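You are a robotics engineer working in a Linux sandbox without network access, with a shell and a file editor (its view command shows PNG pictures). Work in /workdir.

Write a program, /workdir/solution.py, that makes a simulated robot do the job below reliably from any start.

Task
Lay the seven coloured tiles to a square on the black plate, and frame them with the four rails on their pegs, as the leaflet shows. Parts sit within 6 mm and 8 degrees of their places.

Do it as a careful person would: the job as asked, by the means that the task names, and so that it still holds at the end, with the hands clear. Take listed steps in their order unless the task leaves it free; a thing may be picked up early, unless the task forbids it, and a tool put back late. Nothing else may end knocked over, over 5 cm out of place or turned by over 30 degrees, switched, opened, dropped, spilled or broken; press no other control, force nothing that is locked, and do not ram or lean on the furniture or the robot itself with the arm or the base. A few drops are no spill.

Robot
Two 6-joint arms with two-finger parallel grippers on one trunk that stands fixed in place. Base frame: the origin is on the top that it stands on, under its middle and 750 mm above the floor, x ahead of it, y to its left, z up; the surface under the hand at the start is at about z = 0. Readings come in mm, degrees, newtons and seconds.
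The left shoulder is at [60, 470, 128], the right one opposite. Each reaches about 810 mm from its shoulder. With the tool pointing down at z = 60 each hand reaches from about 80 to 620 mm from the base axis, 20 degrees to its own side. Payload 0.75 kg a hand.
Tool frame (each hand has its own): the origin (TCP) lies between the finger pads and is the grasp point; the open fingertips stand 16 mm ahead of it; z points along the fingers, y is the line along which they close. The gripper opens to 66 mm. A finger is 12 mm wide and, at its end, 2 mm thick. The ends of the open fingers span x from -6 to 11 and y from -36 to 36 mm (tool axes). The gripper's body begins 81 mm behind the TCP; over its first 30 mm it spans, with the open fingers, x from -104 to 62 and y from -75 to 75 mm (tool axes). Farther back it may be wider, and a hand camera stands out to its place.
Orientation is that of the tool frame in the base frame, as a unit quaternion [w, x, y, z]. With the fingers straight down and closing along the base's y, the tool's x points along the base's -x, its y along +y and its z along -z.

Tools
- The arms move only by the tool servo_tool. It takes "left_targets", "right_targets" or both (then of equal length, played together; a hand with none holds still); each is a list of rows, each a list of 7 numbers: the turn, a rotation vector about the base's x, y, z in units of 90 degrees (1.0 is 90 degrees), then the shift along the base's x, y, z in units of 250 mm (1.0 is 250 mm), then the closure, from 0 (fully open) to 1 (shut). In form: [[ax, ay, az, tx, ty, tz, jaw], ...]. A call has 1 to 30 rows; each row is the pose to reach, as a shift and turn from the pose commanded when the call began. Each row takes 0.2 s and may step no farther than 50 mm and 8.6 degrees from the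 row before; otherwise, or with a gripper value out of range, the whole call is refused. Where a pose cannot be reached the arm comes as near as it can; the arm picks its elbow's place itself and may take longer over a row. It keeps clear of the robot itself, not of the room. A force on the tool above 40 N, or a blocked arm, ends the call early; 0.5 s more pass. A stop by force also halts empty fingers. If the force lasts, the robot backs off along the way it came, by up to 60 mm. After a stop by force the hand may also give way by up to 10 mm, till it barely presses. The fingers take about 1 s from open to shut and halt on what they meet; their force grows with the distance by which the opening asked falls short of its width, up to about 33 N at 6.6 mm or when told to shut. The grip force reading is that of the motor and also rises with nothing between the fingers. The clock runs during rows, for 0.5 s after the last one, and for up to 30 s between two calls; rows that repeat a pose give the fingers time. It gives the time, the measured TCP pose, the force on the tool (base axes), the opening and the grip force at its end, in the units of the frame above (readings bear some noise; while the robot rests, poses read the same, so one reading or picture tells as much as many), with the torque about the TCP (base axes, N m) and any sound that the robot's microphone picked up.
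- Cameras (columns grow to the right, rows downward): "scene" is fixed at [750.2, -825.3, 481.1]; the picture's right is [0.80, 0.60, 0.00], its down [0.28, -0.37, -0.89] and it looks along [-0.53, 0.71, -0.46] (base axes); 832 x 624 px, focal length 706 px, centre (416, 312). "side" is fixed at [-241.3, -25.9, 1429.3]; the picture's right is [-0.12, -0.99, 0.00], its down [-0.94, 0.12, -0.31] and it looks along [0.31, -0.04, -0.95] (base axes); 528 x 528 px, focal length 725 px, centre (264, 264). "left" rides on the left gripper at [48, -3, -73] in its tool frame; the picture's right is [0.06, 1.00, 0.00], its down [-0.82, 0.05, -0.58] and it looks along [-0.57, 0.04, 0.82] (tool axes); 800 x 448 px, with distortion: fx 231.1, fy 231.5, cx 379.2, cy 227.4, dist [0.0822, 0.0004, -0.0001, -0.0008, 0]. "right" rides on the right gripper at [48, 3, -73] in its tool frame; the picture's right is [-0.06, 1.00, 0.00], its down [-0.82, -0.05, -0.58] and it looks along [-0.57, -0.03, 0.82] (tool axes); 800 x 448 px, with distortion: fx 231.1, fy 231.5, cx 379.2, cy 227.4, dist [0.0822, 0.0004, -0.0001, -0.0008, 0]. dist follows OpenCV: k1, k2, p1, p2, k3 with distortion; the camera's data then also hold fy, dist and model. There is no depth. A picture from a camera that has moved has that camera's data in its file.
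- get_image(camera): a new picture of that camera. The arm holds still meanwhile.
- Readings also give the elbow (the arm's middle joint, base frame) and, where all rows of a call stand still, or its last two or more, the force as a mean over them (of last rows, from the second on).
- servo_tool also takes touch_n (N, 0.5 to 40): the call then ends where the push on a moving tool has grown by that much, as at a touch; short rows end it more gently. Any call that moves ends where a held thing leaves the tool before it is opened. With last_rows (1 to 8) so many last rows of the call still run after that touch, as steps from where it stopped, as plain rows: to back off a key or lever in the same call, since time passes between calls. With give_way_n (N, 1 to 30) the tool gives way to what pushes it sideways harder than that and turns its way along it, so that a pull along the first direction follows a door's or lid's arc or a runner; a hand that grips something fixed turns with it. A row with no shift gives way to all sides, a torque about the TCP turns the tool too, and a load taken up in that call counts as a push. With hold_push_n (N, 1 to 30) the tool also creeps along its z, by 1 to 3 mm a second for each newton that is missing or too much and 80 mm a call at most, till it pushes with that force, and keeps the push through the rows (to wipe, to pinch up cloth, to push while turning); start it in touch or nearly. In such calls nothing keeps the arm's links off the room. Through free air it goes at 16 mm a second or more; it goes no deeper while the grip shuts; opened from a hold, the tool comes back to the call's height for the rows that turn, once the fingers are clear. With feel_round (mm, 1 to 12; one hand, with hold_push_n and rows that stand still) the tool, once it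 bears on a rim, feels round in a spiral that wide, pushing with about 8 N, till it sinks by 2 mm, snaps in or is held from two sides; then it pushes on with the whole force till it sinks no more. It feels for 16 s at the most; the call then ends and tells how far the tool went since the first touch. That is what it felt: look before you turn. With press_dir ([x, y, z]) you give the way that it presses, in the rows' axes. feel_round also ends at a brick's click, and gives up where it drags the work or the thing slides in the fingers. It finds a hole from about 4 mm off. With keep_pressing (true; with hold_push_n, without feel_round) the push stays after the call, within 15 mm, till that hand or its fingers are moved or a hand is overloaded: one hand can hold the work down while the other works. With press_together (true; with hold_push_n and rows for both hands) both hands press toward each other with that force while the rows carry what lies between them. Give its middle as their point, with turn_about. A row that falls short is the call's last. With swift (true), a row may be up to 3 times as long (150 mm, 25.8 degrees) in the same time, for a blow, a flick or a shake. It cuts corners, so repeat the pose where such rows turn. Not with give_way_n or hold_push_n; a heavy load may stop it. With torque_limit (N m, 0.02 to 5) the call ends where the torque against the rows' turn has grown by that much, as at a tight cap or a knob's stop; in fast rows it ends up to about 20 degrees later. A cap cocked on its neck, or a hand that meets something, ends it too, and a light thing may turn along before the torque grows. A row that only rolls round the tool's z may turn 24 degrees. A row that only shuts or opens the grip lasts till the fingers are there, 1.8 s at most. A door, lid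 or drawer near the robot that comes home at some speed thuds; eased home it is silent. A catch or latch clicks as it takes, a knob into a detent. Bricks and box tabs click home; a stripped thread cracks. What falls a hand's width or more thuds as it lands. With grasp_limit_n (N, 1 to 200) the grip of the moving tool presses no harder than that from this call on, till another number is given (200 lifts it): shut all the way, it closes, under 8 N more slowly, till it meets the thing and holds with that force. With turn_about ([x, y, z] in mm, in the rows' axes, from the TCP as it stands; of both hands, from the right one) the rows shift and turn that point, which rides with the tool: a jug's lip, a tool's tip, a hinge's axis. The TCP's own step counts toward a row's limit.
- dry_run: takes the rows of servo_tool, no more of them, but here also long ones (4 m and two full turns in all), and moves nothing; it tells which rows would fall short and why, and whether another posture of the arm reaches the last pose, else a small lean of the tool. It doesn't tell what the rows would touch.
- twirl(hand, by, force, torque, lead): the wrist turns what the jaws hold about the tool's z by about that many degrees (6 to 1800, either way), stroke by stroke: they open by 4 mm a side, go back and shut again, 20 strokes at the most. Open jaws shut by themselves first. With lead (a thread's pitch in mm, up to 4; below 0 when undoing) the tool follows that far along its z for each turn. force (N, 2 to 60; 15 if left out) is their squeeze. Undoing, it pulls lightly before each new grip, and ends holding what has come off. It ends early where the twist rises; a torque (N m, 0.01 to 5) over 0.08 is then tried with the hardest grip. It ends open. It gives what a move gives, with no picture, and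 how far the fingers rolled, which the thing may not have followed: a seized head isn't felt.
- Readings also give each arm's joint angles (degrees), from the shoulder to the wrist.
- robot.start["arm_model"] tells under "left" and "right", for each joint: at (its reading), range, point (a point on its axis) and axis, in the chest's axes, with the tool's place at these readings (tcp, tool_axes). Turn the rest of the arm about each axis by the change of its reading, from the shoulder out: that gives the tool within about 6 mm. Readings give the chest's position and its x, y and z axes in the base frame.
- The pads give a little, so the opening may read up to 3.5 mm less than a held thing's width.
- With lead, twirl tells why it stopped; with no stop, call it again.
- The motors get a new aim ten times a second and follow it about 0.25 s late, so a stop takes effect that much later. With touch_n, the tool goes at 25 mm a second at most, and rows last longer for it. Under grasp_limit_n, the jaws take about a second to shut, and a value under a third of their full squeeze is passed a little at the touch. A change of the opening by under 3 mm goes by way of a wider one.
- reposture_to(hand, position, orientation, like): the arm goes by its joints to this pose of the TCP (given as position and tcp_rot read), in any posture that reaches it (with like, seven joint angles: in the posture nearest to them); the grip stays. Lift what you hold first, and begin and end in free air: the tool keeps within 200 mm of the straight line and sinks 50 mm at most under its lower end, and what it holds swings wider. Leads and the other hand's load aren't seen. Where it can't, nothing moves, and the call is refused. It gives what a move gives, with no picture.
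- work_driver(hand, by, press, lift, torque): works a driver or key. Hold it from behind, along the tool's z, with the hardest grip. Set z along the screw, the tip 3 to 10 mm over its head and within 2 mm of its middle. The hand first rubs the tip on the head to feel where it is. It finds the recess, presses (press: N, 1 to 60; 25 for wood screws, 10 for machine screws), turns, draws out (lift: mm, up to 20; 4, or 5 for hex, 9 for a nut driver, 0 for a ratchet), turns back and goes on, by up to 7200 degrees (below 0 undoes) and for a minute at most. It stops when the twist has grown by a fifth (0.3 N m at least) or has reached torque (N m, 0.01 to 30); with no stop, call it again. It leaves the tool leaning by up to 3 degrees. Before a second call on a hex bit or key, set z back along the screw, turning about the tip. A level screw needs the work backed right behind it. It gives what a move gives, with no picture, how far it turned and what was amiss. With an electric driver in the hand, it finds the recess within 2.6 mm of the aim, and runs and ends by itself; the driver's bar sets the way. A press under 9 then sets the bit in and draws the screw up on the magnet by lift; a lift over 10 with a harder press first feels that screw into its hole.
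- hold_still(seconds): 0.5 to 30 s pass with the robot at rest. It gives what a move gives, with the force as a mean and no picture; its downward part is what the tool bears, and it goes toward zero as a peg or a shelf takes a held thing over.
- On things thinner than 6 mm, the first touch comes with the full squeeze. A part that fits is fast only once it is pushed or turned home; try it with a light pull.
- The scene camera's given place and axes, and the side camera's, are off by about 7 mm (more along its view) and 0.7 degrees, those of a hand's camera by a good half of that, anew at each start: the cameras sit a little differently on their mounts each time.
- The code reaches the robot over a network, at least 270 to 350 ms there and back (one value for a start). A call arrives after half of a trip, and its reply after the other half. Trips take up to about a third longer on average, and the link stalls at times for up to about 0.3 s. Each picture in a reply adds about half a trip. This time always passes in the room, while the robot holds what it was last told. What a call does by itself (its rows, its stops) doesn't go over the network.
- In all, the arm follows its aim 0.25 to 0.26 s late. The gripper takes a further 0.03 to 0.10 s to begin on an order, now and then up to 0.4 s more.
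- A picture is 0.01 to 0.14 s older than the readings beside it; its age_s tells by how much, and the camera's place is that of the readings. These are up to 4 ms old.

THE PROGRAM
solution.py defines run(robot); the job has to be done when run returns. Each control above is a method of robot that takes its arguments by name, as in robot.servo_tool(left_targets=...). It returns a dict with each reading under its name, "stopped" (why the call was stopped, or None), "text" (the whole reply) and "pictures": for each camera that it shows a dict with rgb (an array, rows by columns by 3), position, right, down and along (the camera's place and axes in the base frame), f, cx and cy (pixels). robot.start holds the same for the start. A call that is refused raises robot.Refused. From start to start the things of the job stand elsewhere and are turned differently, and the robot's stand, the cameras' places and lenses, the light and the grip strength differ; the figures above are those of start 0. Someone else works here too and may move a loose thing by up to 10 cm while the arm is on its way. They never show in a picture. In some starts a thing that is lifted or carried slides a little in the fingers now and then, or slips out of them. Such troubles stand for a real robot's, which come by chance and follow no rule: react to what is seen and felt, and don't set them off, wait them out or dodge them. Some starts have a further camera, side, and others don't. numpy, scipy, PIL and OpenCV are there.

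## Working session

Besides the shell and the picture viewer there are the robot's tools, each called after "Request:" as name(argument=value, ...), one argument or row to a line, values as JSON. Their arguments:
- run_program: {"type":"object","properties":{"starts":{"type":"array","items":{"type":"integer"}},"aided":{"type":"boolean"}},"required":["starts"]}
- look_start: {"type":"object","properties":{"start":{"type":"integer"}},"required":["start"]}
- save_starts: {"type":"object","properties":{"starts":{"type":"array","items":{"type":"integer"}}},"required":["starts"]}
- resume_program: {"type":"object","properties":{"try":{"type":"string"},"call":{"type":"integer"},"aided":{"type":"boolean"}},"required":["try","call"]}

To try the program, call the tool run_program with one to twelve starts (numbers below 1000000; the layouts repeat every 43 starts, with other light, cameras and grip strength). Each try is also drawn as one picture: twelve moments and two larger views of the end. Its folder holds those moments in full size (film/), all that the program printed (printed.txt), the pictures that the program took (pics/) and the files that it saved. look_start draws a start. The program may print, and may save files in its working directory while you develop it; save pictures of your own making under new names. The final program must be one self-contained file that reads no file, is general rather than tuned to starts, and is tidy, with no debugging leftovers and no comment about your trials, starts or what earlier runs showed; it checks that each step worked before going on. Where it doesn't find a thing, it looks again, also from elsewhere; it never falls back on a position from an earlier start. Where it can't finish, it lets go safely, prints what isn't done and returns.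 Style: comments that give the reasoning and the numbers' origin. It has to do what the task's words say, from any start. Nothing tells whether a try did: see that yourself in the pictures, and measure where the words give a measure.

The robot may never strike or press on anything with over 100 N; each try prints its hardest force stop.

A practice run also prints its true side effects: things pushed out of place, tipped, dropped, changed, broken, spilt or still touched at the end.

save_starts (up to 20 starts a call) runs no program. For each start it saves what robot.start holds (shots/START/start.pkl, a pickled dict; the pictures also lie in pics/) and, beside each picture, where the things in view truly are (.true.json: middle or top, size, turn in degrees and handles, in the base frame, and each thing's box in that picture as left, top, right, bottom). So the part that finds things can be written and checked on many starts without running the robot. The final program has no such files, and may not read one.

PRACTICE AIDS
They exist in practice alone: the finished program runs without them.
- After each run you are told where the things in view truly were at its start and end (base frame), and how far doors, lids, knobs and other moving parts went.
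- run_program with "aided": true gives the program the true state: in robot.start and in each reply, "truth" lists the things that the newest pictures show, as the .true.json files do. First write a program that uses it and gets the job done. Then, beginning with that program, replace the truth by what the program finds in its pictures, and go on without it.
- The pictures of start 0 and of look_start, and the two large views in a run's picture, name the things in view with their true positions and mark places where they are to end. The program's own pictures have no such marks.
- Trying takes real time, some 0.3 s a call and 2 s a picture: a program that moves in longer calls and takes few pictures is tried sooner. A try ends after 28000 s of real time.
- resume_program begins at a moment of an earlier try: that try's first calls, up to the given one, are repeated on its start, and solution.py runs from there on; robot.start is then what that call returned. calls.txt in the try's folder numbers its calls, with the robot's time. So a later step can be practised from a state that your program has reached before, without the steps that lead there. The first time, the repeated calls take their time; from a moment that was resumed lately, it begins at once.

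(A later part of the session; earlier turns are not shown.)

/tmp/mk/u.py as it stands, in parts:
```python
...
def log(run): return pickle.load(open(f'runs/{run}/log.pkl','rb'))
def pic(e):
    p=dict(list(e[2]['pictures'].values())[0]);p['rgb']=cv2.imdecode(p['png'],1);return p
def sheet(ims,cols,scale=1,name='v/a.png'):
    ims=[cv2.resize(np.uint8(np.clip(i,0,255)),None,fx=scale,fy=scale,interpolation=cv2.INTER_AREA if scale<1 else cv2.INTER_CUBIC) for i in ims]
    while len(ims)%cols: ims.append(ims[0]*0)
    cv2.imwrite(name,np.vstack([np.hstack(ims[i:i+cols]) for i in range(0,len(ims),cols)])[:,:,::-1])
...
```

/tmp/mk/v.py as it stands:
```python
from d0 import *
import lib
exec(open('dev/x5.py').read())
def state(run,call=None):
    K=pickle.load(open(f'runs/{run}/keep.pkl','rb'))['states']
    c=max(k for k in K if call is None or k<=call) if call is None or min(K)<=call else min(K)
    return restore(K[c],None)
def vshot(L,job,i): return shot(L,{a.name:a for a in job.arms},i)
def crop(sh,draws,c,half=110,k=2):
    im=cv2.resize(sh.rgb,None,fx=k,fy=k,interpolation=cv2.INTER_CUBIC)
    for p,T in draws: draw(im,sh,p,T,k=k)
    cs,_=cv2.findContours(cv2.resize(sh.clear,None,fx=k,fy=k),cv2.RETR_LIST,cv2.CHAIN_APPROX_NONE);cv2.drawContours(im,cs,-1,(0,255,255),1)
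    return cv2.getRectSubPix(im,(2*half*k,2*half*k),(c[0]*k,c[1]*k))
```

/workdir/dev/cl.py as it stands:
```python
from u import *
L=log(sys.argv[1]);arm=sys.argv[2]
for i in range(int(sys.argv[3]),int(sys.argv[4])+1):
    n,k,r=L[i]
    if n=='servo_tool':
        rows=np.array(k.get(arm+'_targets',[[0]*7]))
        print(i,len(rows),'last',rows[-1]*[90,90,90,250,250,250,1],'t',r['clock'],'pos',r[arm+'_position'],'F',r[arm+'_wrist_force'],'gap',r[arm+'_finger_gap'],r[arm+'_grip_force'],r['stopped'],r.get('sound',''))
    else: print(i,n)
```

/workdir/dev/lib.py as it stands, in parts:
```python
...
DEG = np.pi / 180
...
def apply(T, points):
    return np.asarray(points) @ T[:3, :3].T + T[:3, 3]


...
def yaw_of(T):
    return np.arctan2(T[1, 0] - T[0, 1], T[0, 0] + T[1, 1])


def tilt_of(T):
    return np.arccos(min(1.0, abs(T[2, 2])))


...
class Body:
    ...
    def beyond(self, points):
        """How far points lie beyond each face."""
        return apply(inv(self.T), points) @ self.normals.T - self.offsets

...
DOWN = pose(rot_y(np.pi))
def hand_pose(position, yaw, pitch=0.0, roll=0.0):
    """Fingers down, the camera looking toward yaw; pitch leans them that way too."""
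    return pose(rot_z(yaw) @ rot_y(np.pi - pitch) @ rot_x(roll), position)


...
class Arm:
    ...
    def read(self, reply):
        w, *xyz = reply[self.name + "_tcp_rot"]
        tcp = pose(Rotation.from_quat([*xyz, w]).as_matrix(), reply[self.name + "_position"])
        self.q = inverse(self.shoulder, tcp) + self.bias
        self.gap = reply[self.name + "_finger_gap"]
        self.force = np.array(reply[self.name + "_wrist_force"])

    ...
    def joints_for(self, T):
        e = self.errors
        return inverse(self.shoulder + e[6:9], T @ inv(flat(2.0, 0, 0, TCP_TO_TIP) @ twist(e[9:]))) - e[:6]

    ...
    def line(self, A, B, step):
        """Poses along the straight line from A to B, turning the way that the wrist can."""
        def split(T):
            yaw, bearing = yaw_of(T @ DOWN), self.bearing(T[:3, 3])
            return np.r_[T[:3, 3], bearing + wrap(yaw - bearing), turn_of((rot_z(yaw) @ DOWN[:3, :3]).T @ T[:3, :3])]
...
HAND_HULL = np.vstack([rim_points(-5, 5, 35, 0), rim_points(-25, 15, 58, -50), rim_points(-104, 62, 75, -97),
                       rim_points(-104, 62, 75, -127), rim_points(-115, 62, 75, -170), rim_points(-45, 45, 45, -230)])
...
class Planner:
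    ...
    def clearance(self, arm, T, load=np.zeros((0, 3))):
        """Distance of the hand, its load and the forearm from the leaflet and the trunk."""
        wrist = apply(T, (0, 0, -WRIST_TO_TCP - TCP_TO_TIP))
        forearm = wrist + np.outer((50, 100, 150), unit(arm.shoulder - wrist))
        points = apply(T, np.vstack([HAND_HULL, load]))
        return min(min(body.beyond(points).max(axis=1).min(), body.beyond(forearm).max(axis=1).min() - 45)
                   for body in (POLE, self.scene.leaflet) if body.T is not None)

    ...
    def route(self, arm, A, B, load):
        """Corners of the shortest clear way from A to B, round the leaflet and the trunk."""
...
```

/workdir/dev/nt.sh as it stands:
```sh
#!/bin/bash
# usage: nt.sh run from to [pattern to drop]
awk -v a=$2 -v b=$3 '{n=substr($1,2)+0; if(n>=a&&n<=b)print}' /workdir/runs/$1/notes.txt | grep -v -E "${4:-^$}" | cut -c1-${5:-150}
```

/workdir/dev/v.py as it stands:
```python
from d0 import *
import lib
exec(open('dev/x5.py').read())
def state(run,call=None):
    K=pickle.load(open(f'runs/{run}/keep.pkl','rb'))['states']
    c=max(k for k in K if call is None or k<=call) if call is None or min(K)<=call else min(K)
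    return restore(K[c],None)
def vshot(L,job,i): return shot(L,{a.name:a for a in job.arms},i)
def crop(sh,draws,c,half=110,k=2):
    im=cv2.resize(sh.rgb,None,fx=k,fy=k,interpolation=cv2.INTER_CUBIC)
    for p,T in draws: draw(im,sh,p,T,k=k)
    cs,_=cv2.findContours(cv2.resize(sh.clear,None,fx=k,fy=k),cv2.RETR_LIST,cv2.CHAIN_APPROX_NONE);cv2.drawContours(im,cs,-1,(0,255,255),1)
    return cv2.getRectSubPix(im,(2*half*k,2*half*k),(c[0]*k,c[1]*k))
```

View /workdir/v/a.png

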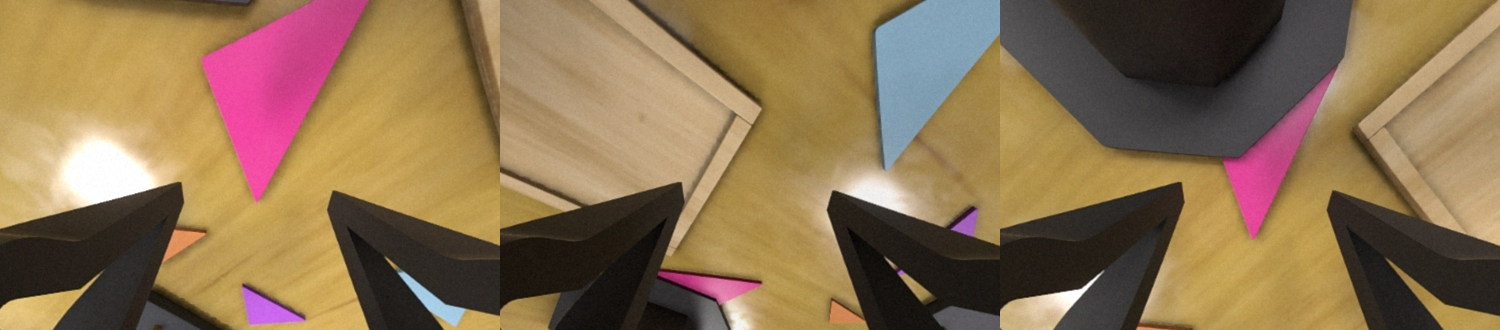

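```bash
cd /workdir && dev/nt.sh 025_start7 54 620 "laid|measure|staging|move |held|rehearse|  plate|release|KEPT|inspected|  land \[[^r]*force|pushed|nudge|seat|entry" 130 | sed -n '3,75p'
```

```text
[54] leaflet [172.4  -14.4    0.01] 1789.99
[54] board 0.67 385.0 -160.0 -90.0
[54] spot pink 0.9 [153.68 333.58   3.33] 0.02
[54] spot blue 0.84 [357.83 356.22   2.99] 0.08
[54] spot yellow 0.89 [137.43  87.24   3.41] 0.02
[54] spot orange 0.66 [592.18 343.08   3.76] 0.03
[54] spot red 0.88 [ 176.47 -199.7     2.99] 0.05
[54] spot purple 0.84 [315.45 243.32   3.45] 0.03
[54] spot green 0.86 [214.8  221.12   3.93] 0.07
[54] spot rail 0.93 [ 310.54 -158.88   15.96] 0.02
[54] spot rail 0.9 [ 360.92 -158.7    16.34] 0.06
[54] spot rail 0.64 [ 531.53 -239.46    6.09] 0.01
[54] spot rail 0.64 [ 451.33 -195.95   15.25] 0.04
[60] touch right [-30. -30.] 45.0 1.97 [ 0.7  3.4 16.2]
[67] touch left [-30.  10.] -0.0 0.49 [-0.7 -1.  15. ]
[68] fetch rail right 4.2 4.12
[77]   closed 16.9 18.0
[84] find plate [ 387.97 -164.79] 0.71 58 97
[158] fetch rail right 0.0 0.0
[167]   closed 16.9 18.0
[188] fetch pink left 1.77 0.0
[196]   closed 62.0 62.46
[206]   land [ 0.79 -0.98  0.37] room 8.9 1.77 [-8.47 10.49  2.16 -0.13] force [ 0.6 -0.1  0.5]
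[242] fetch blue left 0.0 0.0
[250]   closed 61.8 62.46
[259]   land [-0.83 -0.84  0.26] room 2.06 1.47 [-6.05  4.74  8.06 -0.11] force [ 0.6 -0.8 -0.9]
[297] fetch yellow left 0.14 0.0
[306]   closed 30.1 30.46
[315]   land [-0.43  0.62 -0.5 ] room 2.19 2.94 [-0.78  3.23  7.66 -0.31] force [-1.3  1.8 -1.5]
[328] relocate orange left 12.51 7.62 to [190.   67.5   0. ] 30.0
[338]   closed 0.0 28.14
[339] TROUBLE the fingers did not close on the orange tile
[350] relocate orange left 13.97 9.12 to [190.   67.5   0. ] 30.0
[352] TROUBLE the orange tile is no longer where it was
[358] find plate [467.95  -3.62] 22.66 15 119
[361] find plate [ 428.33 -307.12] 25.3 16 46
[363] find plate [ 441.82 -293.22] 33.19 40 170
[366] find plate [ 440. -270.] 39.0 0 0
[372] find plate [457.93  14.07] 21.17 15 122
[375] find plate [470.09  14.82] 27.01 1 43
[377] find plate [ 441.13 -271.57] 43.19 19 161
[380] find plate [ 435. -260.] 42.0 0 0
[385] find plate [464.06  -0.41] 23.59 5 119
[388] find plate [474.63  -0.19] 27.05 1 40
[390] find plate [ 439.69 -295.2 ] 30.68 45 170
[393] find plate [ 430. -290.] 27.0 0 0
[397] find plate [458.82  12.16] 21.98 13 122
[400] find plate [474.29   4.64] 27.09 1 39
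[402] find plate [ 438.62 -275.05] 39.67 23 167
[405] find plate [ 435. -260.] 42.0 0 0
[405] TROUBLE the pink tile and the blue tile and the yellow tile and a rail and a rail left the proper place
[439] spot orange 0.72 [622.58 384.68   3.22] 0.01
[483] spot pink 0.5 [366.79  81.56  15.82] 0.04
[513] spot blue 0.43 [324.58  31.78  18.52] 0.14
[513] spot yellow 0.32 [354.56 130.35  19.05] 2.97
[513] spot rail 0.69 [398.68  88.79  19.6 ] 0.0
[544] spot rail 0.26 [333.42   3.07  25.61] 43.89
[544] relocate yellow left 4.5 4.5 to [365.  217.5   0. ] 60.0
[553]   closed 0.0 18.91
[554] TROUBLE the fingers did not close on the yellow tile
[561] relocate yellow left 0.0 0.0 to [365. 205.   0.] 30.0
[564] TROUBLE seen from close by, the yellow tile needs another grasp
[571] relocate rail left 1.98 1.0 to [402.5 192.5   0. ] 180.0
[573] TROUBLE a rail is no longer where it was
[586] spot rail 0.56 [407.68  73.02  20.48] 0.02
[586] relocate yellow left 5.02 4.5 to [365.  192.5   0. ] 180.0
[594]   closed 12.3 18.91
[595] TROUBLE the fingers did not close on the yellow tile
[603] relocate yellow left 6.0 6.0 to [377.5 205.    0. ] 30.0
[611]   closed 13.9 18.91
[612] TROUBLE the fingers did not close on the yellow tile
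[619] relocate yellow left 6.55 6.0 to [365.  192.5   0. ] 180.0
```

```bash
cd /workdir && dev/nt.sh 025_start3 54 520 "laid|measure|staging|move |rehearse|  plate|release|KEPT|inspected rail|  land \[[^r]*force|pushed|seat|entry|held (rail|pink)" 140 | sed -n '4,95p'
```

```text
[54] board 0.68 337.5 -207.5 -90.0
[54] spot pink 0.69 [125.03 257.67   3.28] 0.04
[54] spot blue 0.89 [285.23 285.77   3.86] 0.03
[54] spot yellow 0.79 [112.45   3.49   8.18] 6.18
[54] spot red 0.92 [ 153.54 -259.31    2.27] 0.05
[54] spot purple 0.96 [308.14 185.3    3.68] 0.04
[54] spot green 0.7 [88.33 23.3   3.46] 0.03
[54] spot rail 0.78 [ 276.8  -237.44   16.29] 0.02
[54] spot rail 0.75 [ 367.13 -207.08   16.22] 0.09
[54] spot rail 0.74 [ 417.03 -206.12   16.64] 0.25
[54] spot rail 0.57 [ 136.19 -205.34    6.52] 0.03
[54] spot orange 0.3 [ 138.16 -253.86    2.38] 3.24
[60] touch right [-30.  10.] 0.0 1.07 [ 0.3  0.4 14.7]
[67] touch left [-30.  10.] 0.0 1.74 [-0.9  2.6 17.5]
[68] fetch rail right 1.5 1.5
[77]   closed 16.7 18.0
[109] fetch rail right 0.0 0.0
[118]   closed 16.7 18.0
[136] fetch pink left 0.0 0.0
[145]   closed 61.6 62.46
[153]   land [-0.61  0.97 -0.21] room 7.77 3.04 [-8.6  12.45  1.   -0.17] force [-1.1  3.  -1.9]
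[161]   inspected pink [-9.54 12.59  0.66 -0.13] 0.06 False
[161] nudge pink 0 left 0.21 0.0 at 0.0 from [-9.54 12.59  0.66 -0.13]
[175]   inspected pink [-0.    1.79  0.44 -0.73] 0.06 False
[175] nudge pink 1 left 0.74 0.0 at 3.0 from [-0.    1.79  0.44 -0.73]
[190]   inspected pink [ 0.85  2.43  0.46 -0.  ] 0.04 False
[190] fetch blue left 0.0 0.0
[200]   closed 61.6 62.46
[202]   held blue [-0.85 -0.57  0.31 -0.1  -0.19 -0.27] 1.0 1.0 gap 61.6
[203] TROUBLE the blue tile slipped out of the fingers
[210]   inspected pink [ 0.86  2.45  0.45 -0.03] 0.05 False
[216] spot blue 0.93 [286.71 256.62   3.52] 0.03
[216] fetch blue left 0.0 0.0
[226]   closed 61.6 62.46
[228]   held blue [-0.54 -0.56 -1.01 -0.06  0.04  0.05] 1.0 1.0 gap 61.6
[231]   held blue [-0.54 -0.49 -0.71 -0.05  0.02  0.09] 0.87 0.87 gap 61.6
[233]   held blue [-0.48 -0.53 -0.59 -0.07  0.04  0.06] 0.85 0.84 gap 61.6
[236]   land [ 0.57 -0.11  1.07] room 2.06 2.9 [-4.41  5.17  8.26 -0.08] force [ 0.7 -0.4 -1.3]
[245]   inspected pink [ 1.1   2.69  0.56 -0.04] 0.04 False
[245]   inspected blue [-4.82  5.22  7.01 -0.98] 11.15 False
[245] TROUBLE the blue tile left the proper place
[253]   inspected pink [ 0.91  2.44  0.46 -0.02] 0.04 False
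[259] fetch blue left 16.86 0.0
[274] TROUBLE the left hand does not come down where it should
[282]   inspected pink [1.04 2.68 0.53 0.  ] 0.06 False
[288] fetch blue left 16.82 0.0
[301]   closed 61.8 62.46
[303]   held blue [-0.65 -0.4  -1.42  0.02  0.41  0.03] 1.0 1.0 gap 61.8
[305]   held blue [-0.65 -0.29 -1.28  0.01  0.52 -0.01] 1.0 1.0 gap 61.8
[307]   held blue [-0.65 -0.31 -1.05  0.02  0.61 -0.02] 1.0 1.0 gap 61.6
[310]   land [-0.25 -1.32  2.46] room 2.66 2.44 [-4.99  5.23  6.44 -0.32] force [ 0.6 -1.3  0.5]
[312]   held blue [-0.27 -0.38 -0.81 -0.   -4.77  0.25] 0.65 1.0 gap 61.8
[314]   land [ 0.05 -1.02  2.26] room 3.27 2.49 [-4.42  5.29  6.84 -0.19] force [ 4.4 -8.9  2.9]
[316]   held blue [-0.05 -0.37 -0.36 -0.   -9.93  0.41] 0.69 1.0 gap 61.8
[319]   land [-0.73  0.02  1.56] room 1.53 3.26 [-5.7   6.84  7.06 -0.16] force [-0.8  1.2  0.8]
[327]   inspected pink [ 1.03  2.97  0.56 -0.09] 0.02 False
[327]   inspected blue [-5.08  6.15  7.12 -0.7 ] 11.09 False
[327] TROUBLE the blue tile left the proper place
[335]   inspected pink [ 0.88  2.79  0.52 -0.04] 0.04 False
[341] fetch blue left 11.58 0.0
[351]   closed 61.8 62.46
[353]   held blue [-0.71 -0.2  -2.11 -0.05  0.    0.08] 0.98 0.98 gap 61.4
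[354] TROUBLE the blue tile slipped out of the fingers
[366]   inspected pink [ 1.18  3.58  0.14 -0.41] 0.07 True
[366] TROUBLE the pink tile left the proper place
[379] spot pink 0.47 [333.75  42.56  16.88] 0.73
[385] spot blue 0.74 [279.2    6.35  24.97] 8.41
[385] nudge pink 0 left 0.16 0.0 at 0.0 from [ 8.36 13.94 -0.12  0.16]
[400]   inspected pink [10.68 12.76 -0.21  0.03] 0.01 False
[406] fetch blue left 0.0 0.0
[416]   closed 61.8 62.46
[418]   held blue [-0.44 -0.41 -0.13 -0.19 -0.31  0.33] 0.98 1.0 gap 61.8
[420]   held blue [-0.47 -0.4  -0.1  -0.12 -0.45  0.32] 1.0 1.0 gap 61.8
[422]   held blue [-0.49 -0.48  0.12 -0.09 -0.6   0.29] 1.0 1.0 gap 61.8
[426]   land [0.54 0.23 5.9 ] room 2.13 5.49 [ 1.1   8.47  7.18 -0.21] force [-3.6  6.6  1.3]
[428]   held blue [-0.41 -0.47  0.65 -0.1  -7.32  0.37] 0.52 1.0 gap 61.8
[430]   land [ 1.23 -2.05  6.31] room 1.35 3.26 [ 1.74  6.45  7.58 -0.4 ] force [-0.5  1.5  2.9]
[432]   held blue [ -0.05  -0.48   1.12  -0.25 -14.26   0.41] 0.55 1.0 gap 61.8
[435]   land [ 0.23 -1.39  5.27] room 2.64 3.52 [ 0.45  7.62  7.52 -0.53] force [ 3.  -2.9  6.4]
[437]   held blue [  0.36  -0.47   1.49  -0.38 -20.96   0.44] 0.62 1.0 gap 61.8
[439]   land [2.31 0.22 6.44] room 0.47 5.79 [ 2.59  9.45  9.5  -0.32] force [-6.4  9.8  0.1]
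[441]   held blue [  0.84  -0.44   1.61  -0.38 -27.55   0.5 ] 0.73 1.0 gap 61.8
[444]   land [ 0.91 -0.74  4.79] room 1.78 4.08 [ 0.94  8.5   8.22 -0.31] force [ 1.8 -3.1  1.2]
[446]   held blue [  1.16  -0.45   1.57  -0.35 -33.54   0.64] 0.75 0.98 gap 61.8
[449]   land [ 1.65 -0.91  4.07] room 0.63 3.5 [2.02 8.06 7.67 0.19] force [-0.2  1.2  1. ]
[449] TROUBLE the blue tile does not come down clear of its neighbours
[451]   held blue [  1.07  -0.35   1.35  -0.45 -39.68   1.76] 0.49 1.0 gap 61.8
[451] TROUBLE there is no free place for the blue tile
[453]   held blue [  1.07  -0.35   1.31  -0.53 -39.66   1.74] 1.0 1.0 gap 61.8
[453] TROUBLE there is no free place for the blue tile
[455]   held blue [  1.08  -0.33   1.35  -0.6  -39.71   1.75] 1.0 1.0 gap 61.8
[455] TROUBLE there is no free place for the blue tile
```

```bash
cd /workdir && dev/nt.sh 025_start7 78 160 "laid|measure|staging|held|rehearse|release|KEPT" 130 | head -40;  dev/nt.sh 025_start7 326 362 "laid|staging|held|rehearse|release|KEPT" 130
```

```text
[80] move right [397.7   64.95  67.6 ] -89.37 1 miss [-1.43 -1.   -5.51] None
[81]   plate [323.68  74.34] [0.   0.   0.36 0.1  0.17 0.  ] 30 50
[83] move right [271.18 -16.59 170.  ] 60.0 2 miss [2.77 1.86 5.54] None
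[84]   plate [323.68  74.34] [ 0.08  0.67 -0.29  0.    0.02  0.03] 63 62
[84] find plate [ 387.97 -164.79] 0.71 58 97
[86] move right [397.46  65.27  67.38] -89.09 2 miss [-0.71 -2.57 -5.08] None
[87]   plate [323.68  74.34] [-0.7   0.17  0.38  0.05  0.11 -0.04] 28 48
[89]   plate [323.68  74.34] [-0.75  0.37  0.5   0.02  0.02  0.05] 21 42
[91]   entry [0. 0.] [-0.07 -0.67  0.23] [ 0.6  0.7 -0.8]
[92]   seat 3.0 [2.46 0.64 7.73] [-5.5 -7.5  6.6]
[94]   plate [326.25  75.28] [-0.    0.   -0.01  0.    0.01 -0.  ] 28 38
[97]   entry [0. 0.] [-0.61  0.76  0.56] [ 0.5  0.9 -1.4]
[98]   seat 3.0 [-0.06  1.21  8.98] [ 1.2  0.  10.1]
[100]   plate [327.35  74.14] [ 0.    0.    0.02 -0.   -0.   -0.  ] 32 41
[102]   entry [0. 0.] [0.55 0.19 0.43] [ 2.1  1.2 -1. ]
[103]   seat 3.0 [2.59 2.82 8.93] [2.  0.8 6.4]
[105]   plate [327.35  74.14] [-0.14  0.03 -0.02  0.01 -0.   -0.1 ] 28 39
[107]   entry [0.9 0. ] [0.13 0.72 0.46] [-0.5  1.  -1.1]
[108]   seat 3.0 [1.93 3.08 9.  ] [3.6 3.  7.6]
[110]   plate [327.62  74.4 ] [ 0.  0. -0.  0.  0. -0.] 27 37
[112]   entry [0.  0.9] [0.73 0.26 3.46] [-0.8 -0.6 -0.6]
[114]   plate [327.08  74.33] [ 0.  0. -0.  0. -0.  0.] 26 41
[117]   entry [-0.9  0. ] [-0.7   0.78 -0.01] [ 3.5  5.4 -0.1]
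[118]   seat 3.0 [-0.61  0.91  8.29] [-2.8 -4.7  9.1]
[120]   plate [326.93  74.76] [ 0.    0.   -0.01  0.    0.01 -0.  ] 31 40
[122]   entry [-0.  -0.9] [-0.64 -0.07  0.42] [-0.7 -1.2 -0.5]
[123]   seat 3.0 [1.68 1.44 8.95] [-7.5 -9.6  4.9]
[125]   plate [326.93  74.76] [-0.2   0.1  -0.05  0.01  0.01 -0.05] 29 41
[127]   entry [1.5 0. ] [-0.08  0.17  1.18] [-2.9 -2.8 -1.3]
[128]   seat 3.0 [1.49 1.83 8.66] [ 5.1  4.6 10.5]
[130]   plate [326.93  74.76] [ 0.06  0.02 -0.    0.    0.01 -0.02] 29 41
[133]   entry [0.46 1.43] [-0.35 -0.21  0.77] [ 1.7  2.3 -0.2]
[134]   seat 3.0 [1.65 2.29 8.67] [ 5.1  5.  11.4]
[136]   plate [327.31  74.6 ] [ 0.  0.  0. -0.  0. -0.] 30 39
[140]   entry [-1.21  0.88] [0.08 0.34 0.86] [-0.8 -0.1 -0.9]
[141]   seat 3.0 [1.16 1.8  8.66] [-1.1 -1.8  7.2]
[143]   plate [327.05  74.24] [ 0.    0.   -0.06  0.01 -0.    0.  ] 28 39
[146]   entry [-1.21 -0.88] [-0.49 -0.56  0.99] [-0.8  0.  -1.7]
[147]   seat 3.0 [-1.07  0.72  2.78] [1.1 0.5 3.2]
[148]   seat -2.0 [-1.06  1.03  1.  ] [ 0.7 -0.4  7.4]
[327] move left [442.18 343.08  85.  ] 0.0 2 miss [ 1.27 -1.28  1.15] None
[328]   measure orange [597.4  337.22   0.44] 125.83 tilt 0.03 0.98 0.79 [0.68 0.98 0.98]
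[328]   measure orange [597.9  342.5    0.05] 125.93 tilt 0.01 1.0 0.93 [0.7 1.  1. ]
[328] relocate orange left 12.51 7.62 to [190.   67.5   0. ] 30.0
[329] move left [593.69 340.21  59.36] 58.43 2 miss [-0.64  0.64 -3.89] None
[330]   measure orange [595.49 340.48   0.54] 125.86 tilt 0.0 1.0 0.3 [0.7 1.  1. ]
[332]   measure orange [595.19 340.98   0.8 ] 125.9 tilt 0.0 1.0 0.25 [0.7 1.  1. ]
[336]   land [0.51 0.21 0.66] force [ 4.   0.3 -0.1]
[338]   closed 0.0 28.14
[339] TROUBLE the fingers did not close on the orange tile
[342] move left [308.88  73.27 105.  ] 0.0 2 miss [-0.36 -2.25  1.57] None
[343]   plate [324.01  74.71] [ 0.    0.   -0.14  0.06 -0.06 -0.  ] 103 97
[345] move left [338.88  73.27 105.  ] 180.0 1 miss [ 0.22 -0.05 -0.99] None
[346]   plate [324.27  73.2 ] [-0.    0.    0.04  0.05 -0.03 -0.  ] 80 74
[346]   measure pink [368.18  72.32  14.05] 0.51 tilt 0.15 0.61 0.27 [0.54 0.58 0.61 0.64]
[346]   measure blue [326.58  31.83  12.08] 0.07 tilt 0.09 0.75 0.44 [0.36 0.75 0.75 0.5 ]
[346]   measure yellow [354.   129.87  12.99] -0.12 tilt 0.02 0.89 0.27 [0.59 0.89 0.89 0.92]
[346]   measure rail [398.    82.7   14.48] 90.22 tilt 0.0 0.8 0.18 [0.51 0.18 0.25 0.12 0.8  0.8  0.83]
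[346]   measure rail [333.99   0.24  14.14] -0.79 tilt 0.01 0.87 0.24 [0.6  0.26 0.07 0.27 0.87 0.87 0.9 ]
[346]   inspected pink [ 1.24 -1.18  0.05  0.12] 0.15 False
[346]   inspected blue [ 2.03  1.29 -1.92 -0.32] 0.09 False
[346]   inspected yellow [-1.89  3.14 -1.01 -0.51] 0.02 False
[346]   inspected rail [ 0.39 -0.1   0.48 -0.17] 0.0 False
[346]   inspected rail [ 0.12  0.37  0.14 -1.18] 0.01 False
[347] move left [595.19 445.98  85.  ] -90.0 2 miss [-0.68  3.32  0.06] None
[349] move left [445.19 340.98  85.  ] 0.0 2 miss [-1.   -1.63  0.94] None
[350]   measure orange [594.22 344.42  -0.03] 133.58 tilt 0.0 0.17 1.76 [-0.18  0.14  0.17]
[350]   measure orange [598.93 345.88   0.06] 124.64 tilt 0.01 0.21 1.59 [-0.13  0.19  0.21]
[350] relocate orange left 13.97 9.12 to [190.   67.5   0. ] 30.0
[351] move left [590.98 338.7   60.11] 58.4 2 miss [-0.75 -0.49 -3.93] None
[352]   measure orange [596.95 344.24   0.  ] 123.39 tilt 0.0 0.05 4.25 [-0.23  0.02  0.05]
[352] TROUBLE the orange tile is no longer where it was
[355] move left [309.27  73.2  105.  ] 0.0 1 miss [ 1.07 -2.68  3.9 ] None
[356]   plate [324.27  73.2 ] [-0.47  1.15  0.46  0.04 -0.    0.01] 38 97
[357] move left [309.27  73.2  170.  ] 0.0 1 miss [-0.43  2.69  2.6 ] None
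[358]   plate [323.23  74.24] [-0.    0.    0.2   0.03 -0.02  0.  ] 50 112
[358] find plate [467.95  -3.62] 22.66 15 119
[360] move left [339.27  73.2  170.  ] 180.0 1 miss [ 0.33 -0.87 -4.  ] None
[361]   plate [323.58  73.09] [ 0.    0.   -0.05  0.01 -0.02 -0.  ] 44 89
[361] find plate [ 428.33 -307.12] 25.3 16 46
[362] move left [324.27  88.2  170.  ] -90.0 1 miss [1.11 0.08 1.99] None
```

View /workdir/runs/025_start7/film.png

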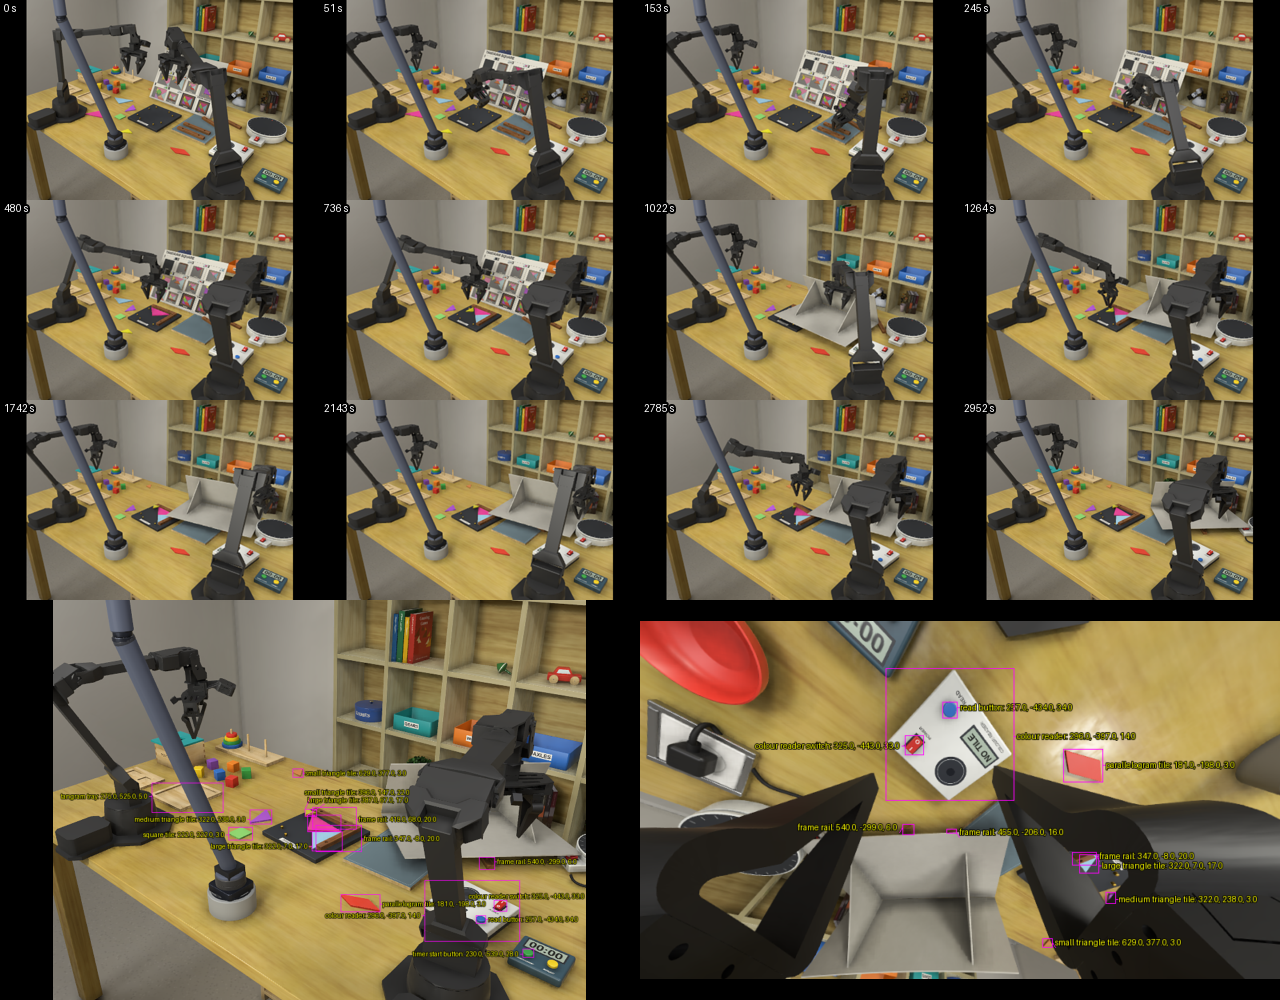

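```bash
cd /workdir && python3 dev/cl.py 025_start7 left 346 356 | cut -c1-170; cat > dev/k1.py <<'E'
from v import *
run='025_start7';L=log(run);job=state(run,330);arm=job.arms[0];lib.note=lambda *a:None
print(job.scene.leaflet.footprint)
for i in range(326,357):
    if L[i][0]=='servo_tool':
        arm.read(L[i][2]);T=arm.hand;print(i,T[:3,3],round(yaw_of(T@DOWN)/DEG),round(tilt_of(T)/DEG),round(job.planner.clearance(arm,T)))
E
python3 dev/k1.py; python3 - <<'E'
import sys;sys.path.insert(0,'/workdir/dev')
from u import *
L=log('025_start7');sheet([pic(L[i])['rgb'] for i in (348,350,352,356)],2,1)
E
```

```text
346 get_image
347 19 last [ -0.65  -1.32  90.19 256.24 377.04 -18.87   0.  ] t 807.0 pos [596.0, 448.3, 98.6] F [-8.8, 0.2, -0.5] gap 66.0 0.1 None 
348 get_image
349 16 last [  -3.45   -2.88   89.85 -144.19 -111.75   -0.48    0.  ] t 811.8 pos [450.3, 339.9, 99.7] F [-6.7, 2.5, -2.0] gap 66.0 0.1 None 
350 get_image
351 16 last [-14.65  21.89  58.3  147.36  11.95 -28.91   0.  ] t 818.6 pos [598.5, 347.9, 67.1] F [-13.2, 0.7, -1.3] gap 66.0 0.1 None 
352 get_image
353 4 last [-0.18 -0.1  -0.15  3.31  3.64 11.92  0.  ] t 821.1 pos [604.6, 351.7, 80.3] F [-3.2, 0.6, 0.0] gap 66.0 0.2 None 
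354 1 last [0. 0. 0. 0. 0. 0. 0.] t 822.2 pos [604.6, 351.7, 80.1] F [-0.9, -0.4, 1.0] gap 66.0 0.0 None 
355 10 last [  11.77  -24.84  -58.   -285.2  -285.68   52.05    0.  ] t 825.3 pos [317.7, 70.3, 121.9] F [0.1, 0.1, -3.3] gap 66.0 0.1 None 
356 get_image
[[ 708.96 -146.94]
 [ 703.83  275.03]
 [ 634.68  274.19]
 [ 493.85  272.48]
 [ 498.97 -149.49]]
327 [442.75 341.66  86.04] 0 1 38
329 [592.9  340.85  58.61] 58 25 13
331 [592.73 339.89  31.68] 58 25 14
333 [589.09 339.75  17.93] 58 25 12
334 [591.22 338.7   22.76] 58 25 12
335 [588.91 337.98  17.87] 58 25 12
336 [590.61 339.12   5.08] 58 25 13
337 [592.24 338.93   9.44] 58 25 12
338 [592.1  337.69   6.35] 58 25 11
339 [591.67 337.9    5.26] 58 25 12
340 [594.26 339.48  60.18] 58 25 14
341 [594.55 339.38  60.49] 58 25 14
342 [307.83  72.42 105.51] 0 0 168
344 [332.85  74.59 104.89] -139 0 154
345 [338.48  73.91 103.31] 180 1 175
347 [593.99 449.    84.67] -90 1 57
349 [443.69 339.38  85.7 ] 0 1 38
351 [590.02 338.34  58.14] 59 25 11
353 [595.85 342.48  71.25] 59 25 15
354 [595.86 342.48  71.05] 59 25 15
355 [309.46  72.36 108.  ] -1 1 167
```

View /workdir/v/a.png

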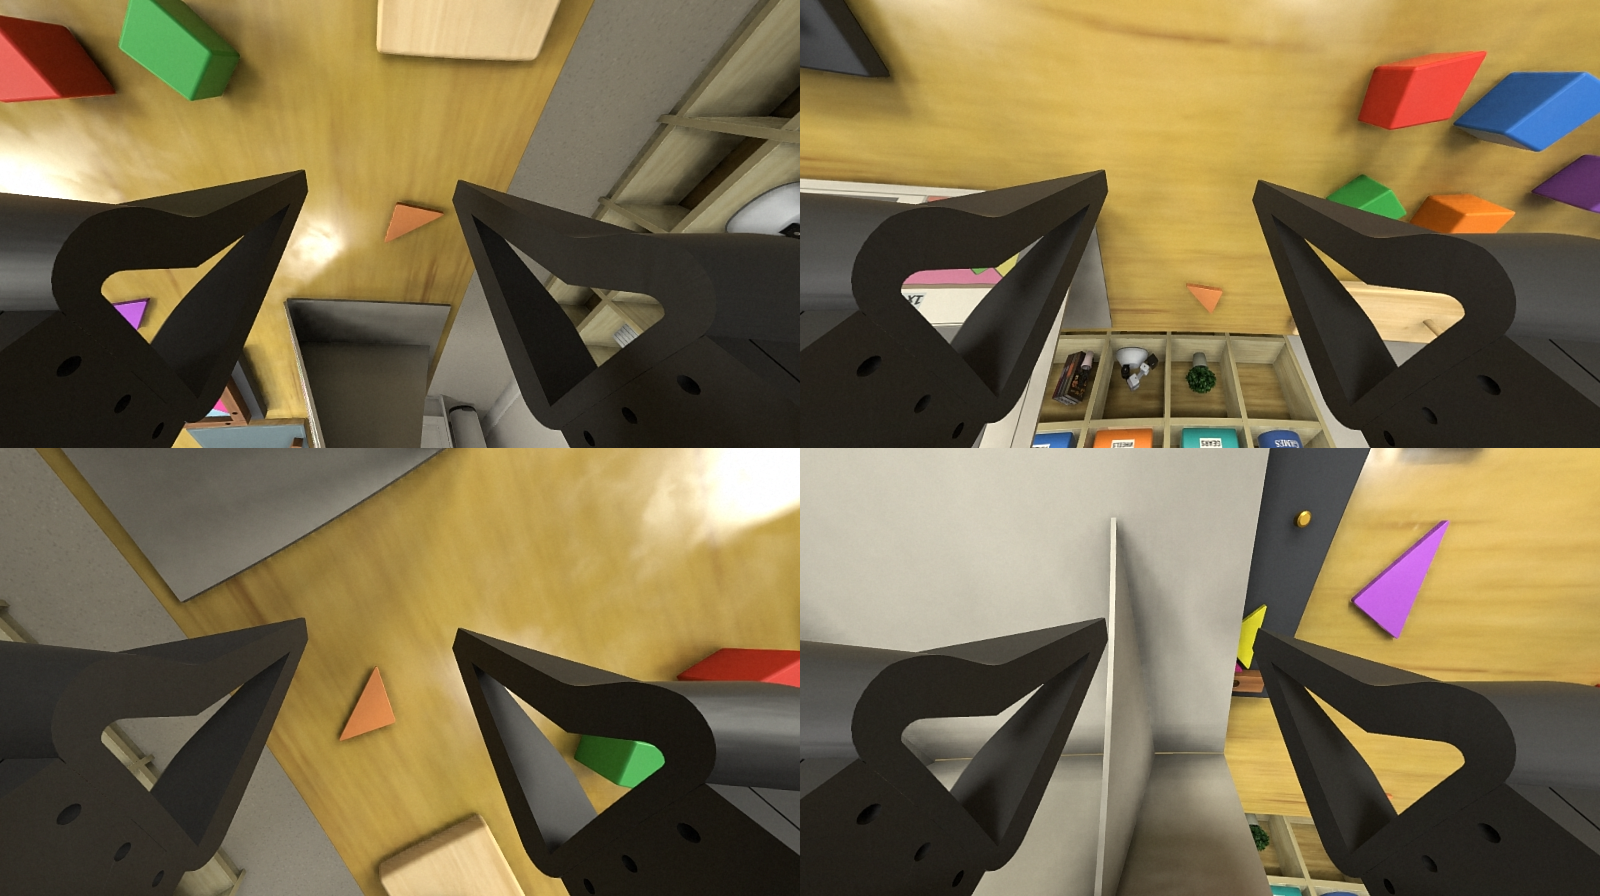

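```bash
cd /workdir && cat >> dev/k1.py <<'E'
arm.read(L[354][2]);A=arm.hand;B=hand_pose((309.27,73.2,105),0)
for T in [A]+arm.line(A,B,20):
    pts=apply(T,HAND_HULL);d=job.scene.leaflet.beyond(pts).max(axis=1)
    print(T[:3,3],round(yaw_of(T@DOWN)/DEG),round(job.planner.clearance(arm,T)),round(d.min()),HAND_HULL[d.argmin()],pts[d.argmin()],round(arm.joints_for(T)[2]/DEG))
print([T[:3,3] for T in job.planner.route(arm,A,B,np.zeros((0,3)))])
E
python3 dev/k1.py | tail -24
```

```text
354 [595.86 342.48  71.05] 59 25 15
355 [309.46  72.36 108.  ] -1 1 167
[595.86 342.48  71.05] 59 15 15 [ 62. -75. -97.] [652.3  289.18 184.42] 18
[581.53 329.01  72.75] 56 -3 -3 [ 62. -75. -97.] [633.76 270.92 185.78] 33
[567.2  315.55  74.45] 53 -19 -19 [ 62. -75. -97.] [614.89 252.96 187.09] 41
[552.87 302.08  76.15] 50 -15 -15 [ 28.8 -75.  -97. ] [615.67 259.05 176.48] 47
[538.54 288.62  77.84] 47 -20 -20 [ 11. -58. -50.] [585.53 253.42 128.22] 52
[524.21 275.16  79.54] 44 -21 -21 [-13. -58. -50.] [584.92 252.68 122.47] 56
[509.88 261.69  81.24] 41 -25 -25 [-37.6 -75.  -97. ] [608.2  247.08 162.28] 60
[495.55 248.23  82.93] 38 -27 -27 [-70.8 -75.  -97. ] [616.69 247.26 156.22] 63
[481.22 234.77  84.63] 35 -33 -33 [-87.4 -75.  -97. ] [613.95 235.96 155.74] 66
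[466.89 221.3   86.33] 32 -30 -30 [-104.  -75.  -97.] [611.82 223.53 155.91] 68
[452.56 207.84  88.03] 29 -14 -14 [-104.  -75.  -97.] [596.07 201.93 160.28] 70
[438.23 194.37  89.72] 26 2 2 [-104.  -75.  -97.] [579.82 180.47 164.63] 72
[423.9  180.91  91.42] 23 19 19 [-104.  -75.  -97.] [563.08 159.17 168.93] 74
[409.58 167.45  93.12] 21 37 37 [-104.  -75.  -97.] [545.86 138.06 173.2 ] 75
[395.25 153.98  94.82] 18 55 55 [-104.  -75.  -97.] [528.17 117.17 177.44] 76
[380.92 140.52  96.51] 15 73 73 [-104.  -75.  -97.] [510.03  96.54 181.63] 77
[366.59 127.06  98.21] 12 91 91 [-104.  -75.  -97.] [491.46  76.2  185.79] 77
[352.26 113.59  99.91] 9 110 110 [-104.  -75.  -97.] [472.48  56.16 189.91] 77
[337.93 100.13 101.61] 6 130 130 [-104.  -75.  -97.] [453.1   36.47 193.98] 77
[323.6   86.66 103.3 ] 3 149 149 [-104.  -75.  -97.] [433.36  17.14 198.01] 77
[309.27  73.2  105.  ] 0 167 167 [-104.   75.  -97.] [413.27 148.2  202.  ] 76
[array([309.27,  73.2 , 105.  ])]
```

```bash
cd /workdir && cat > dev/rs.py <<'E'
# rail insertions: tries per insertion
import sys,re
for run in sys.argv[1:]:
    out=[];cur=None
    for l in open(f'runs/{run}/notes.txt'):
        w=l.split()
        if len(w)<2: continue
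        if w[1]=='fetch' and w[2]=='rail': cur=[w[0],w[3][0],'g'+w[5],0,0,None,''];out.append(cur)
        elif w[1] in('fetch','relocate'): cur=None
        elif cur:
            if w[1]=='move' and cur[3]==0: cur[5]=re.findall(r'\[ *(-?\d+)\.\d* +(-?\d+)',l[6:])[0]
            if w[1]=='entry': cur[3]+=1
            if w[1]=='seat' and w[2]=='3.0': cur[4]+=1
            if w[1]=='seated': cur[6]='ok';cur=None
            elif w[1]=='TROUBLE': cur[6]='T';cur=None
    print(run,' | '.join(f"{c[0]}{c[1]} {c[2]} @{','.join(c[5] or [])} {c[3]}/{c[4]} {c[6]}" for c in out[:7]))
E
python3 dev/rs.py 025_start{3,7,13,15,18,21,23,29} 021_start{11,16,22,36}; dev/nt.sh 025_start15 640 860 "laid|measure|staging|rehearse|release|KEPT|inspected|nudge|pushed" 130 | awk '/fetch rail/{n++}n>=2' | head -60
```

```text
025_start3 [68]r g1.5 @352,35 3/3 ok | [109]r g0.0 @288,-44 1/1 ok
025_start7 [68]r g4.12 @397,65 11/10 ok | [158]r g0.0 @333,0 1/1 ok | [868]r g1.0 @527,-259 0/0 T | [943]r g2.0 @440,-234 0/0 T | [1199]r g4.12 @409,48 1/1 ok
025_start13 [68]r g0.0 @351,-65 1/1 ok | [96]r g0.0 @285,-149 1/1 ok | [754]r g0.0 @365,-420 0/0 T | [762]r g0.0 @268,-1 1/1 ok | [791]r g2.5 @347,-421 0/0 T | [817]r g0.0 @204,-86 0/0 T | [840]r g1.0 @267,-289 1/1 ok
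025_start15 [74]r g1.0 @406,-38 3/3 ok | [116]r g0.0 @342,-100 1/1 ok | [679]r g3.5 @285,47 1/1 ok | [710]r g5.12 @259,-82 12/10 T | [815]l g0.0 @260,-37 5/5 ok
025_start18 [73]r g2.5 @401,20 1/1 ok | [102]r g0.0 @338,-42 1/1 ok | [156]r g0.0 @338,-42 1/1 ok | [214]r g0.0 @338,-42 1/1 ok | [705]r g0.0 @424,-180 1/1 ok | [757]r g0.0 @381,-94 0/0 T | [780]r g3.12 @456,-175 4/1 ok
025_start21 [69]l g0.0 @401,137 1/1 ok | [98]r g1.5 @393,-95 0/0 T | [116]r g1.5 @336,53 1/1 ok
025_start23 [74]r g2.5 @396,16 1/1 ok | [108]r g2.0 @291,-45 1/1 ok | [518]r g0.0 @457,-185 2/1 ok | [574]r g0.0 @394,-271 5/5 T | [703]r g0.0 @466,-187 1/1 ok | [764]r g0.0 @397,-270 1/1 ok | [830]r g0.0 @427,-150 1/1 ok
025_start29 [69]l g0.0 @399,81 2/2 ok | [102]r g0.0 @335,-0 1/1 ok | [531]l g0.0 @318,144 1/1 ok | [559]r g1.0 @253,44 1/1 ok
021_start11 [59]r g4.12 @351,-157 0/0 T | [69]r g4.12 @400,66 6/6 ok | [127]r g0.0 @337,3 2/1 ok | [668]l g0.0 @321,149 1/1 ok | [702]r g3.5 @256,23 12/3 T | [800]l g0.0 @339,0 1/1 ok
021_start16 [55]l g0.0 @394,82 1/1 ok | [80]r g0.0 @328,1 1/1 ok | [696]l g3.12 @315,147 1/1 ok | [729]r g1.0 @249,45 1/1 ok
021_start22 [54]l g0.0 @403,80 1/1 ok | [84]r g0.0 @338,0 1/1 ok | [649]l g0.0 @324,144 1/1 ok | [678]r g1.5 @258,62 3/2 ok
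021_start36 [54]r g4.12 @403,64 1/1 ok | [89]r g0.0 @339,2 3/1 ok | [635]l g0.0 @320,148 1/1 ok | [661]r g1.0 @258,45 1/1 ok
[710] fetch rail right 8.96 5.12
[712] move right [ 84.   -75.01  63.9 ] -103.89 2 miss [-0.38 -1.55 -2.  ] None
[718]   land [-0.69 -1.42 -0.72] force [ 0.   0.2 -0.9]
[720]   closed 17.2 18.0
[722]   held rail [ 7.42  0.53  1.02 -0.06 -0.55  0.44] 0.56 0.83 gap 17.2
[725] move right [259.46 -82.13  67.55] -90.87 2 miss [-1.87  0.32 -0.17] None
[726]   held rail [ 8.03  0.36  2.   -0.04 -0.52  0.09] 0.85 0.82 gap 17.2
[726]   plate [333.1  -26.23] [ 0.75 -0.18  0.05  0.05 -0.01 -0.1 ] 35 35
[728]   held rail [ 8.41  0.58  6.59 -0.08 -3.64  0.43] 0.79 0.94 gap 17.2
[728]   plate [333.1  -26.23] [ 0.37 -0.02 -0.19  0.01  0.01  0.03] 18 18
[730]   entry [0. 0.] [-0.33 -0.3  -0.3 ] [ 1.1 -0.1 -0.8]
[731]   seat 3.0 [-0.57  0.38  4.85] [-1.2 -2.9 11.8]
[732]   seat -2.0 [-0.28  0.46  4.49] [-3.4 -5.8 20.1]
[734]   held rail [ 8.33  0.21  5.37 -0.03 -3.34 -0.01] 0.97 0.97 gap 17.2
[734]   plate [333.91 -26.5 ] [ 0.   -0.   -0.22  0.02  0.02  0.  ] 14 22
[736]   entry [0. 0.] [0.23 0.21 0.29] [ 0.1  0.2 -0.7]
[737]   seat 3.0 [-0.16  0.5   4.2 ] [-1.2 -1.2  7.2]
[738]   seat -2.0 [-0.08  0.62  3.37] [-2.8 -5.8 19.5]
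[740]   held rail [ 8.31  0.18  4.95 -0.02 -2.92 -0.05] 0.97 0.94 gap 17.2
[740]   plate [333.91 -26.5 ] [-0.07  0.05 -0.32  0.02  0.02 -0.01] 13 13
[742]   entry [0. 0.] [-0.31 -0.7  -0.28] [-1.9 -1.1 -0.1]
[743]   seat 3.0 [-0.6   0.42  4.15] [-1.  -1.   8.5]
[744]   seat -2.0 [-0.6   0.58  3.78] [-2.4 -5.2 18.1]
[746]   held rail [ 8.29  0.13  4.79 -0.   -2.77 -0.06] 0.97 0.97 gap 17.2
[746]   plate [333.91 -26.5 ] [-0.02 -0.03 -0.2   0.01  0.02 -0.  ] 13 23
[749]   entry [0.9 0. ] [-0.26 -0.47  0.48] [ 0.3  0.9 -0.1]
[750]   seat 3.0 [-0.92  0.21  4.15] [-0.1 -0.2  7.8]
[751]   seat -2.0 [-0.72  0.36  3.59] [-3.8 -9.5 21.5]
[753]   held rail [ 8.35  0.12  4.64 -0.01 -2.58 -0.13] 0.94 0.94 gap 17.2
[753]   plate [333.91 -26.5 ] [-0.14 -0.37 -0.33  0.02  0.04  0.02] 14 14
[755]   entry [0.  0.9] [-0.56  0.01 -0.49] [1.6 2.5 1.2]
[756]   seat 3.0 [-0.25 -0.19  3.72] [-0.8 -2.5 12.8]
[757]   seat -2.0 [-0.06  0.05  3.47] [ -4.8 -10.6  24. ]
[759]   held rail [ 8.22  0.04  4.36 -0.   -2.4  -0.22] 0.97 0.97 gap 17.2
[759]   plate [334.22 -26.37] [ 0.    0.   -0.29  0.02  0.02  0.  ] 14 24
[762]   entry [-0.9  0. ] [-0.03  0.99  0.03] [ 1.2 -0.2  1.8]
[763]   seat 3.0 [0.44 0.29 3.94] [-2.4 -5.1  8. ]
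[764]   seat -2.0 [0.49 0.43 3.55] [-2.2 -9.  20.4]
[766]   held rail [ 8.21  0.07  4.32  0.01 -2.35 -0.18] 0.94 0.94 gap 17.2
[766]   plate [334.22 -26.37] [-0.12  0.03 -0.11  0.02  0.01 -0.04] 22 23
[768]   entry [-0.  -0.9] [ 0.56 -0.02  0.56] [1.9 2.2 0.1]
[769]   seat 3.0 [-0.66  0.78  4.36] [1.1 0.1 6.1]
[770]   seat -2.0 [-0.49  1.43  3.53] [-0.9 -4.5 17.5]
[772]   held rail [ 8.14 -0.03  3.67  0.01 -1.73 -0.32] 0.88 0.97 gap 17.2
[772]   plate [334.22 -26.37] [-0.14 -0.08 -0.24  0.02  0.02 -0.01] 13 13
[774]   entry [1.5 0. ] [-0.81  0.73  3.23] [-1.1 -0.7  4.4]
[776]   held rail [ 8.1  -0.03  2.84  0.01 -1.13 -0.35] 0.88 0.97 gap 17.2
[776]   plate [334.22 -26.37] [-0.14  0.01 -0.27  0.02  0.02 -0.01] 14 26
[778]   entry [0.46 1.43] [ 0.01 -0.65  0.32] [0.7 0.3 3.5]
[779]   seat 3.0 [-0.5  -1.02  3.86] [-0.6  0.9  7.4]
[780]   seat -2.0 [-0.45 -0.61  3.31] [-2.8 -8.8 20.3]
[782]   held rail [ 7.94  0.08  2.75 -0.01 -0.68 -0.17] 0.94 0.97 gap 17.2
[782]   plate [334.22 -26.37] [ 0.02  0.12 -0.24  0.03  0.01 -0.04] 24 24
[786]   entry [-1.21  0.88] [ 0.96 -0.    0.17] [1.1 1.2 1.2]
[787]   seat 3.0 [ 0.87 -0.34  4.07] [-0.1 -2.6  9.8]
[788]   seat -2.0 [ 1.08 -0.09  3.66] [-3.4 -9.4 20.7]
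[790]   held rail [ 7.84  0.08  2.35  0.   -0.35 -0.2 ] 0.94 0.94 gap 17.2
[790]   plate [334.39 -26.6 ] [ 0.    0.   -0.17  0.02  0.02  0.  ] 14 25
[793]   entry [-1.21 -0.88] [ 0.52 -1.48 -0.06] [ 0.6 -0.2 -0.3]
[795]   held rail [ 7.9   0.09  2.29  0.   -0.18 -0.19] 0.97 1.0 gap 17.2
```

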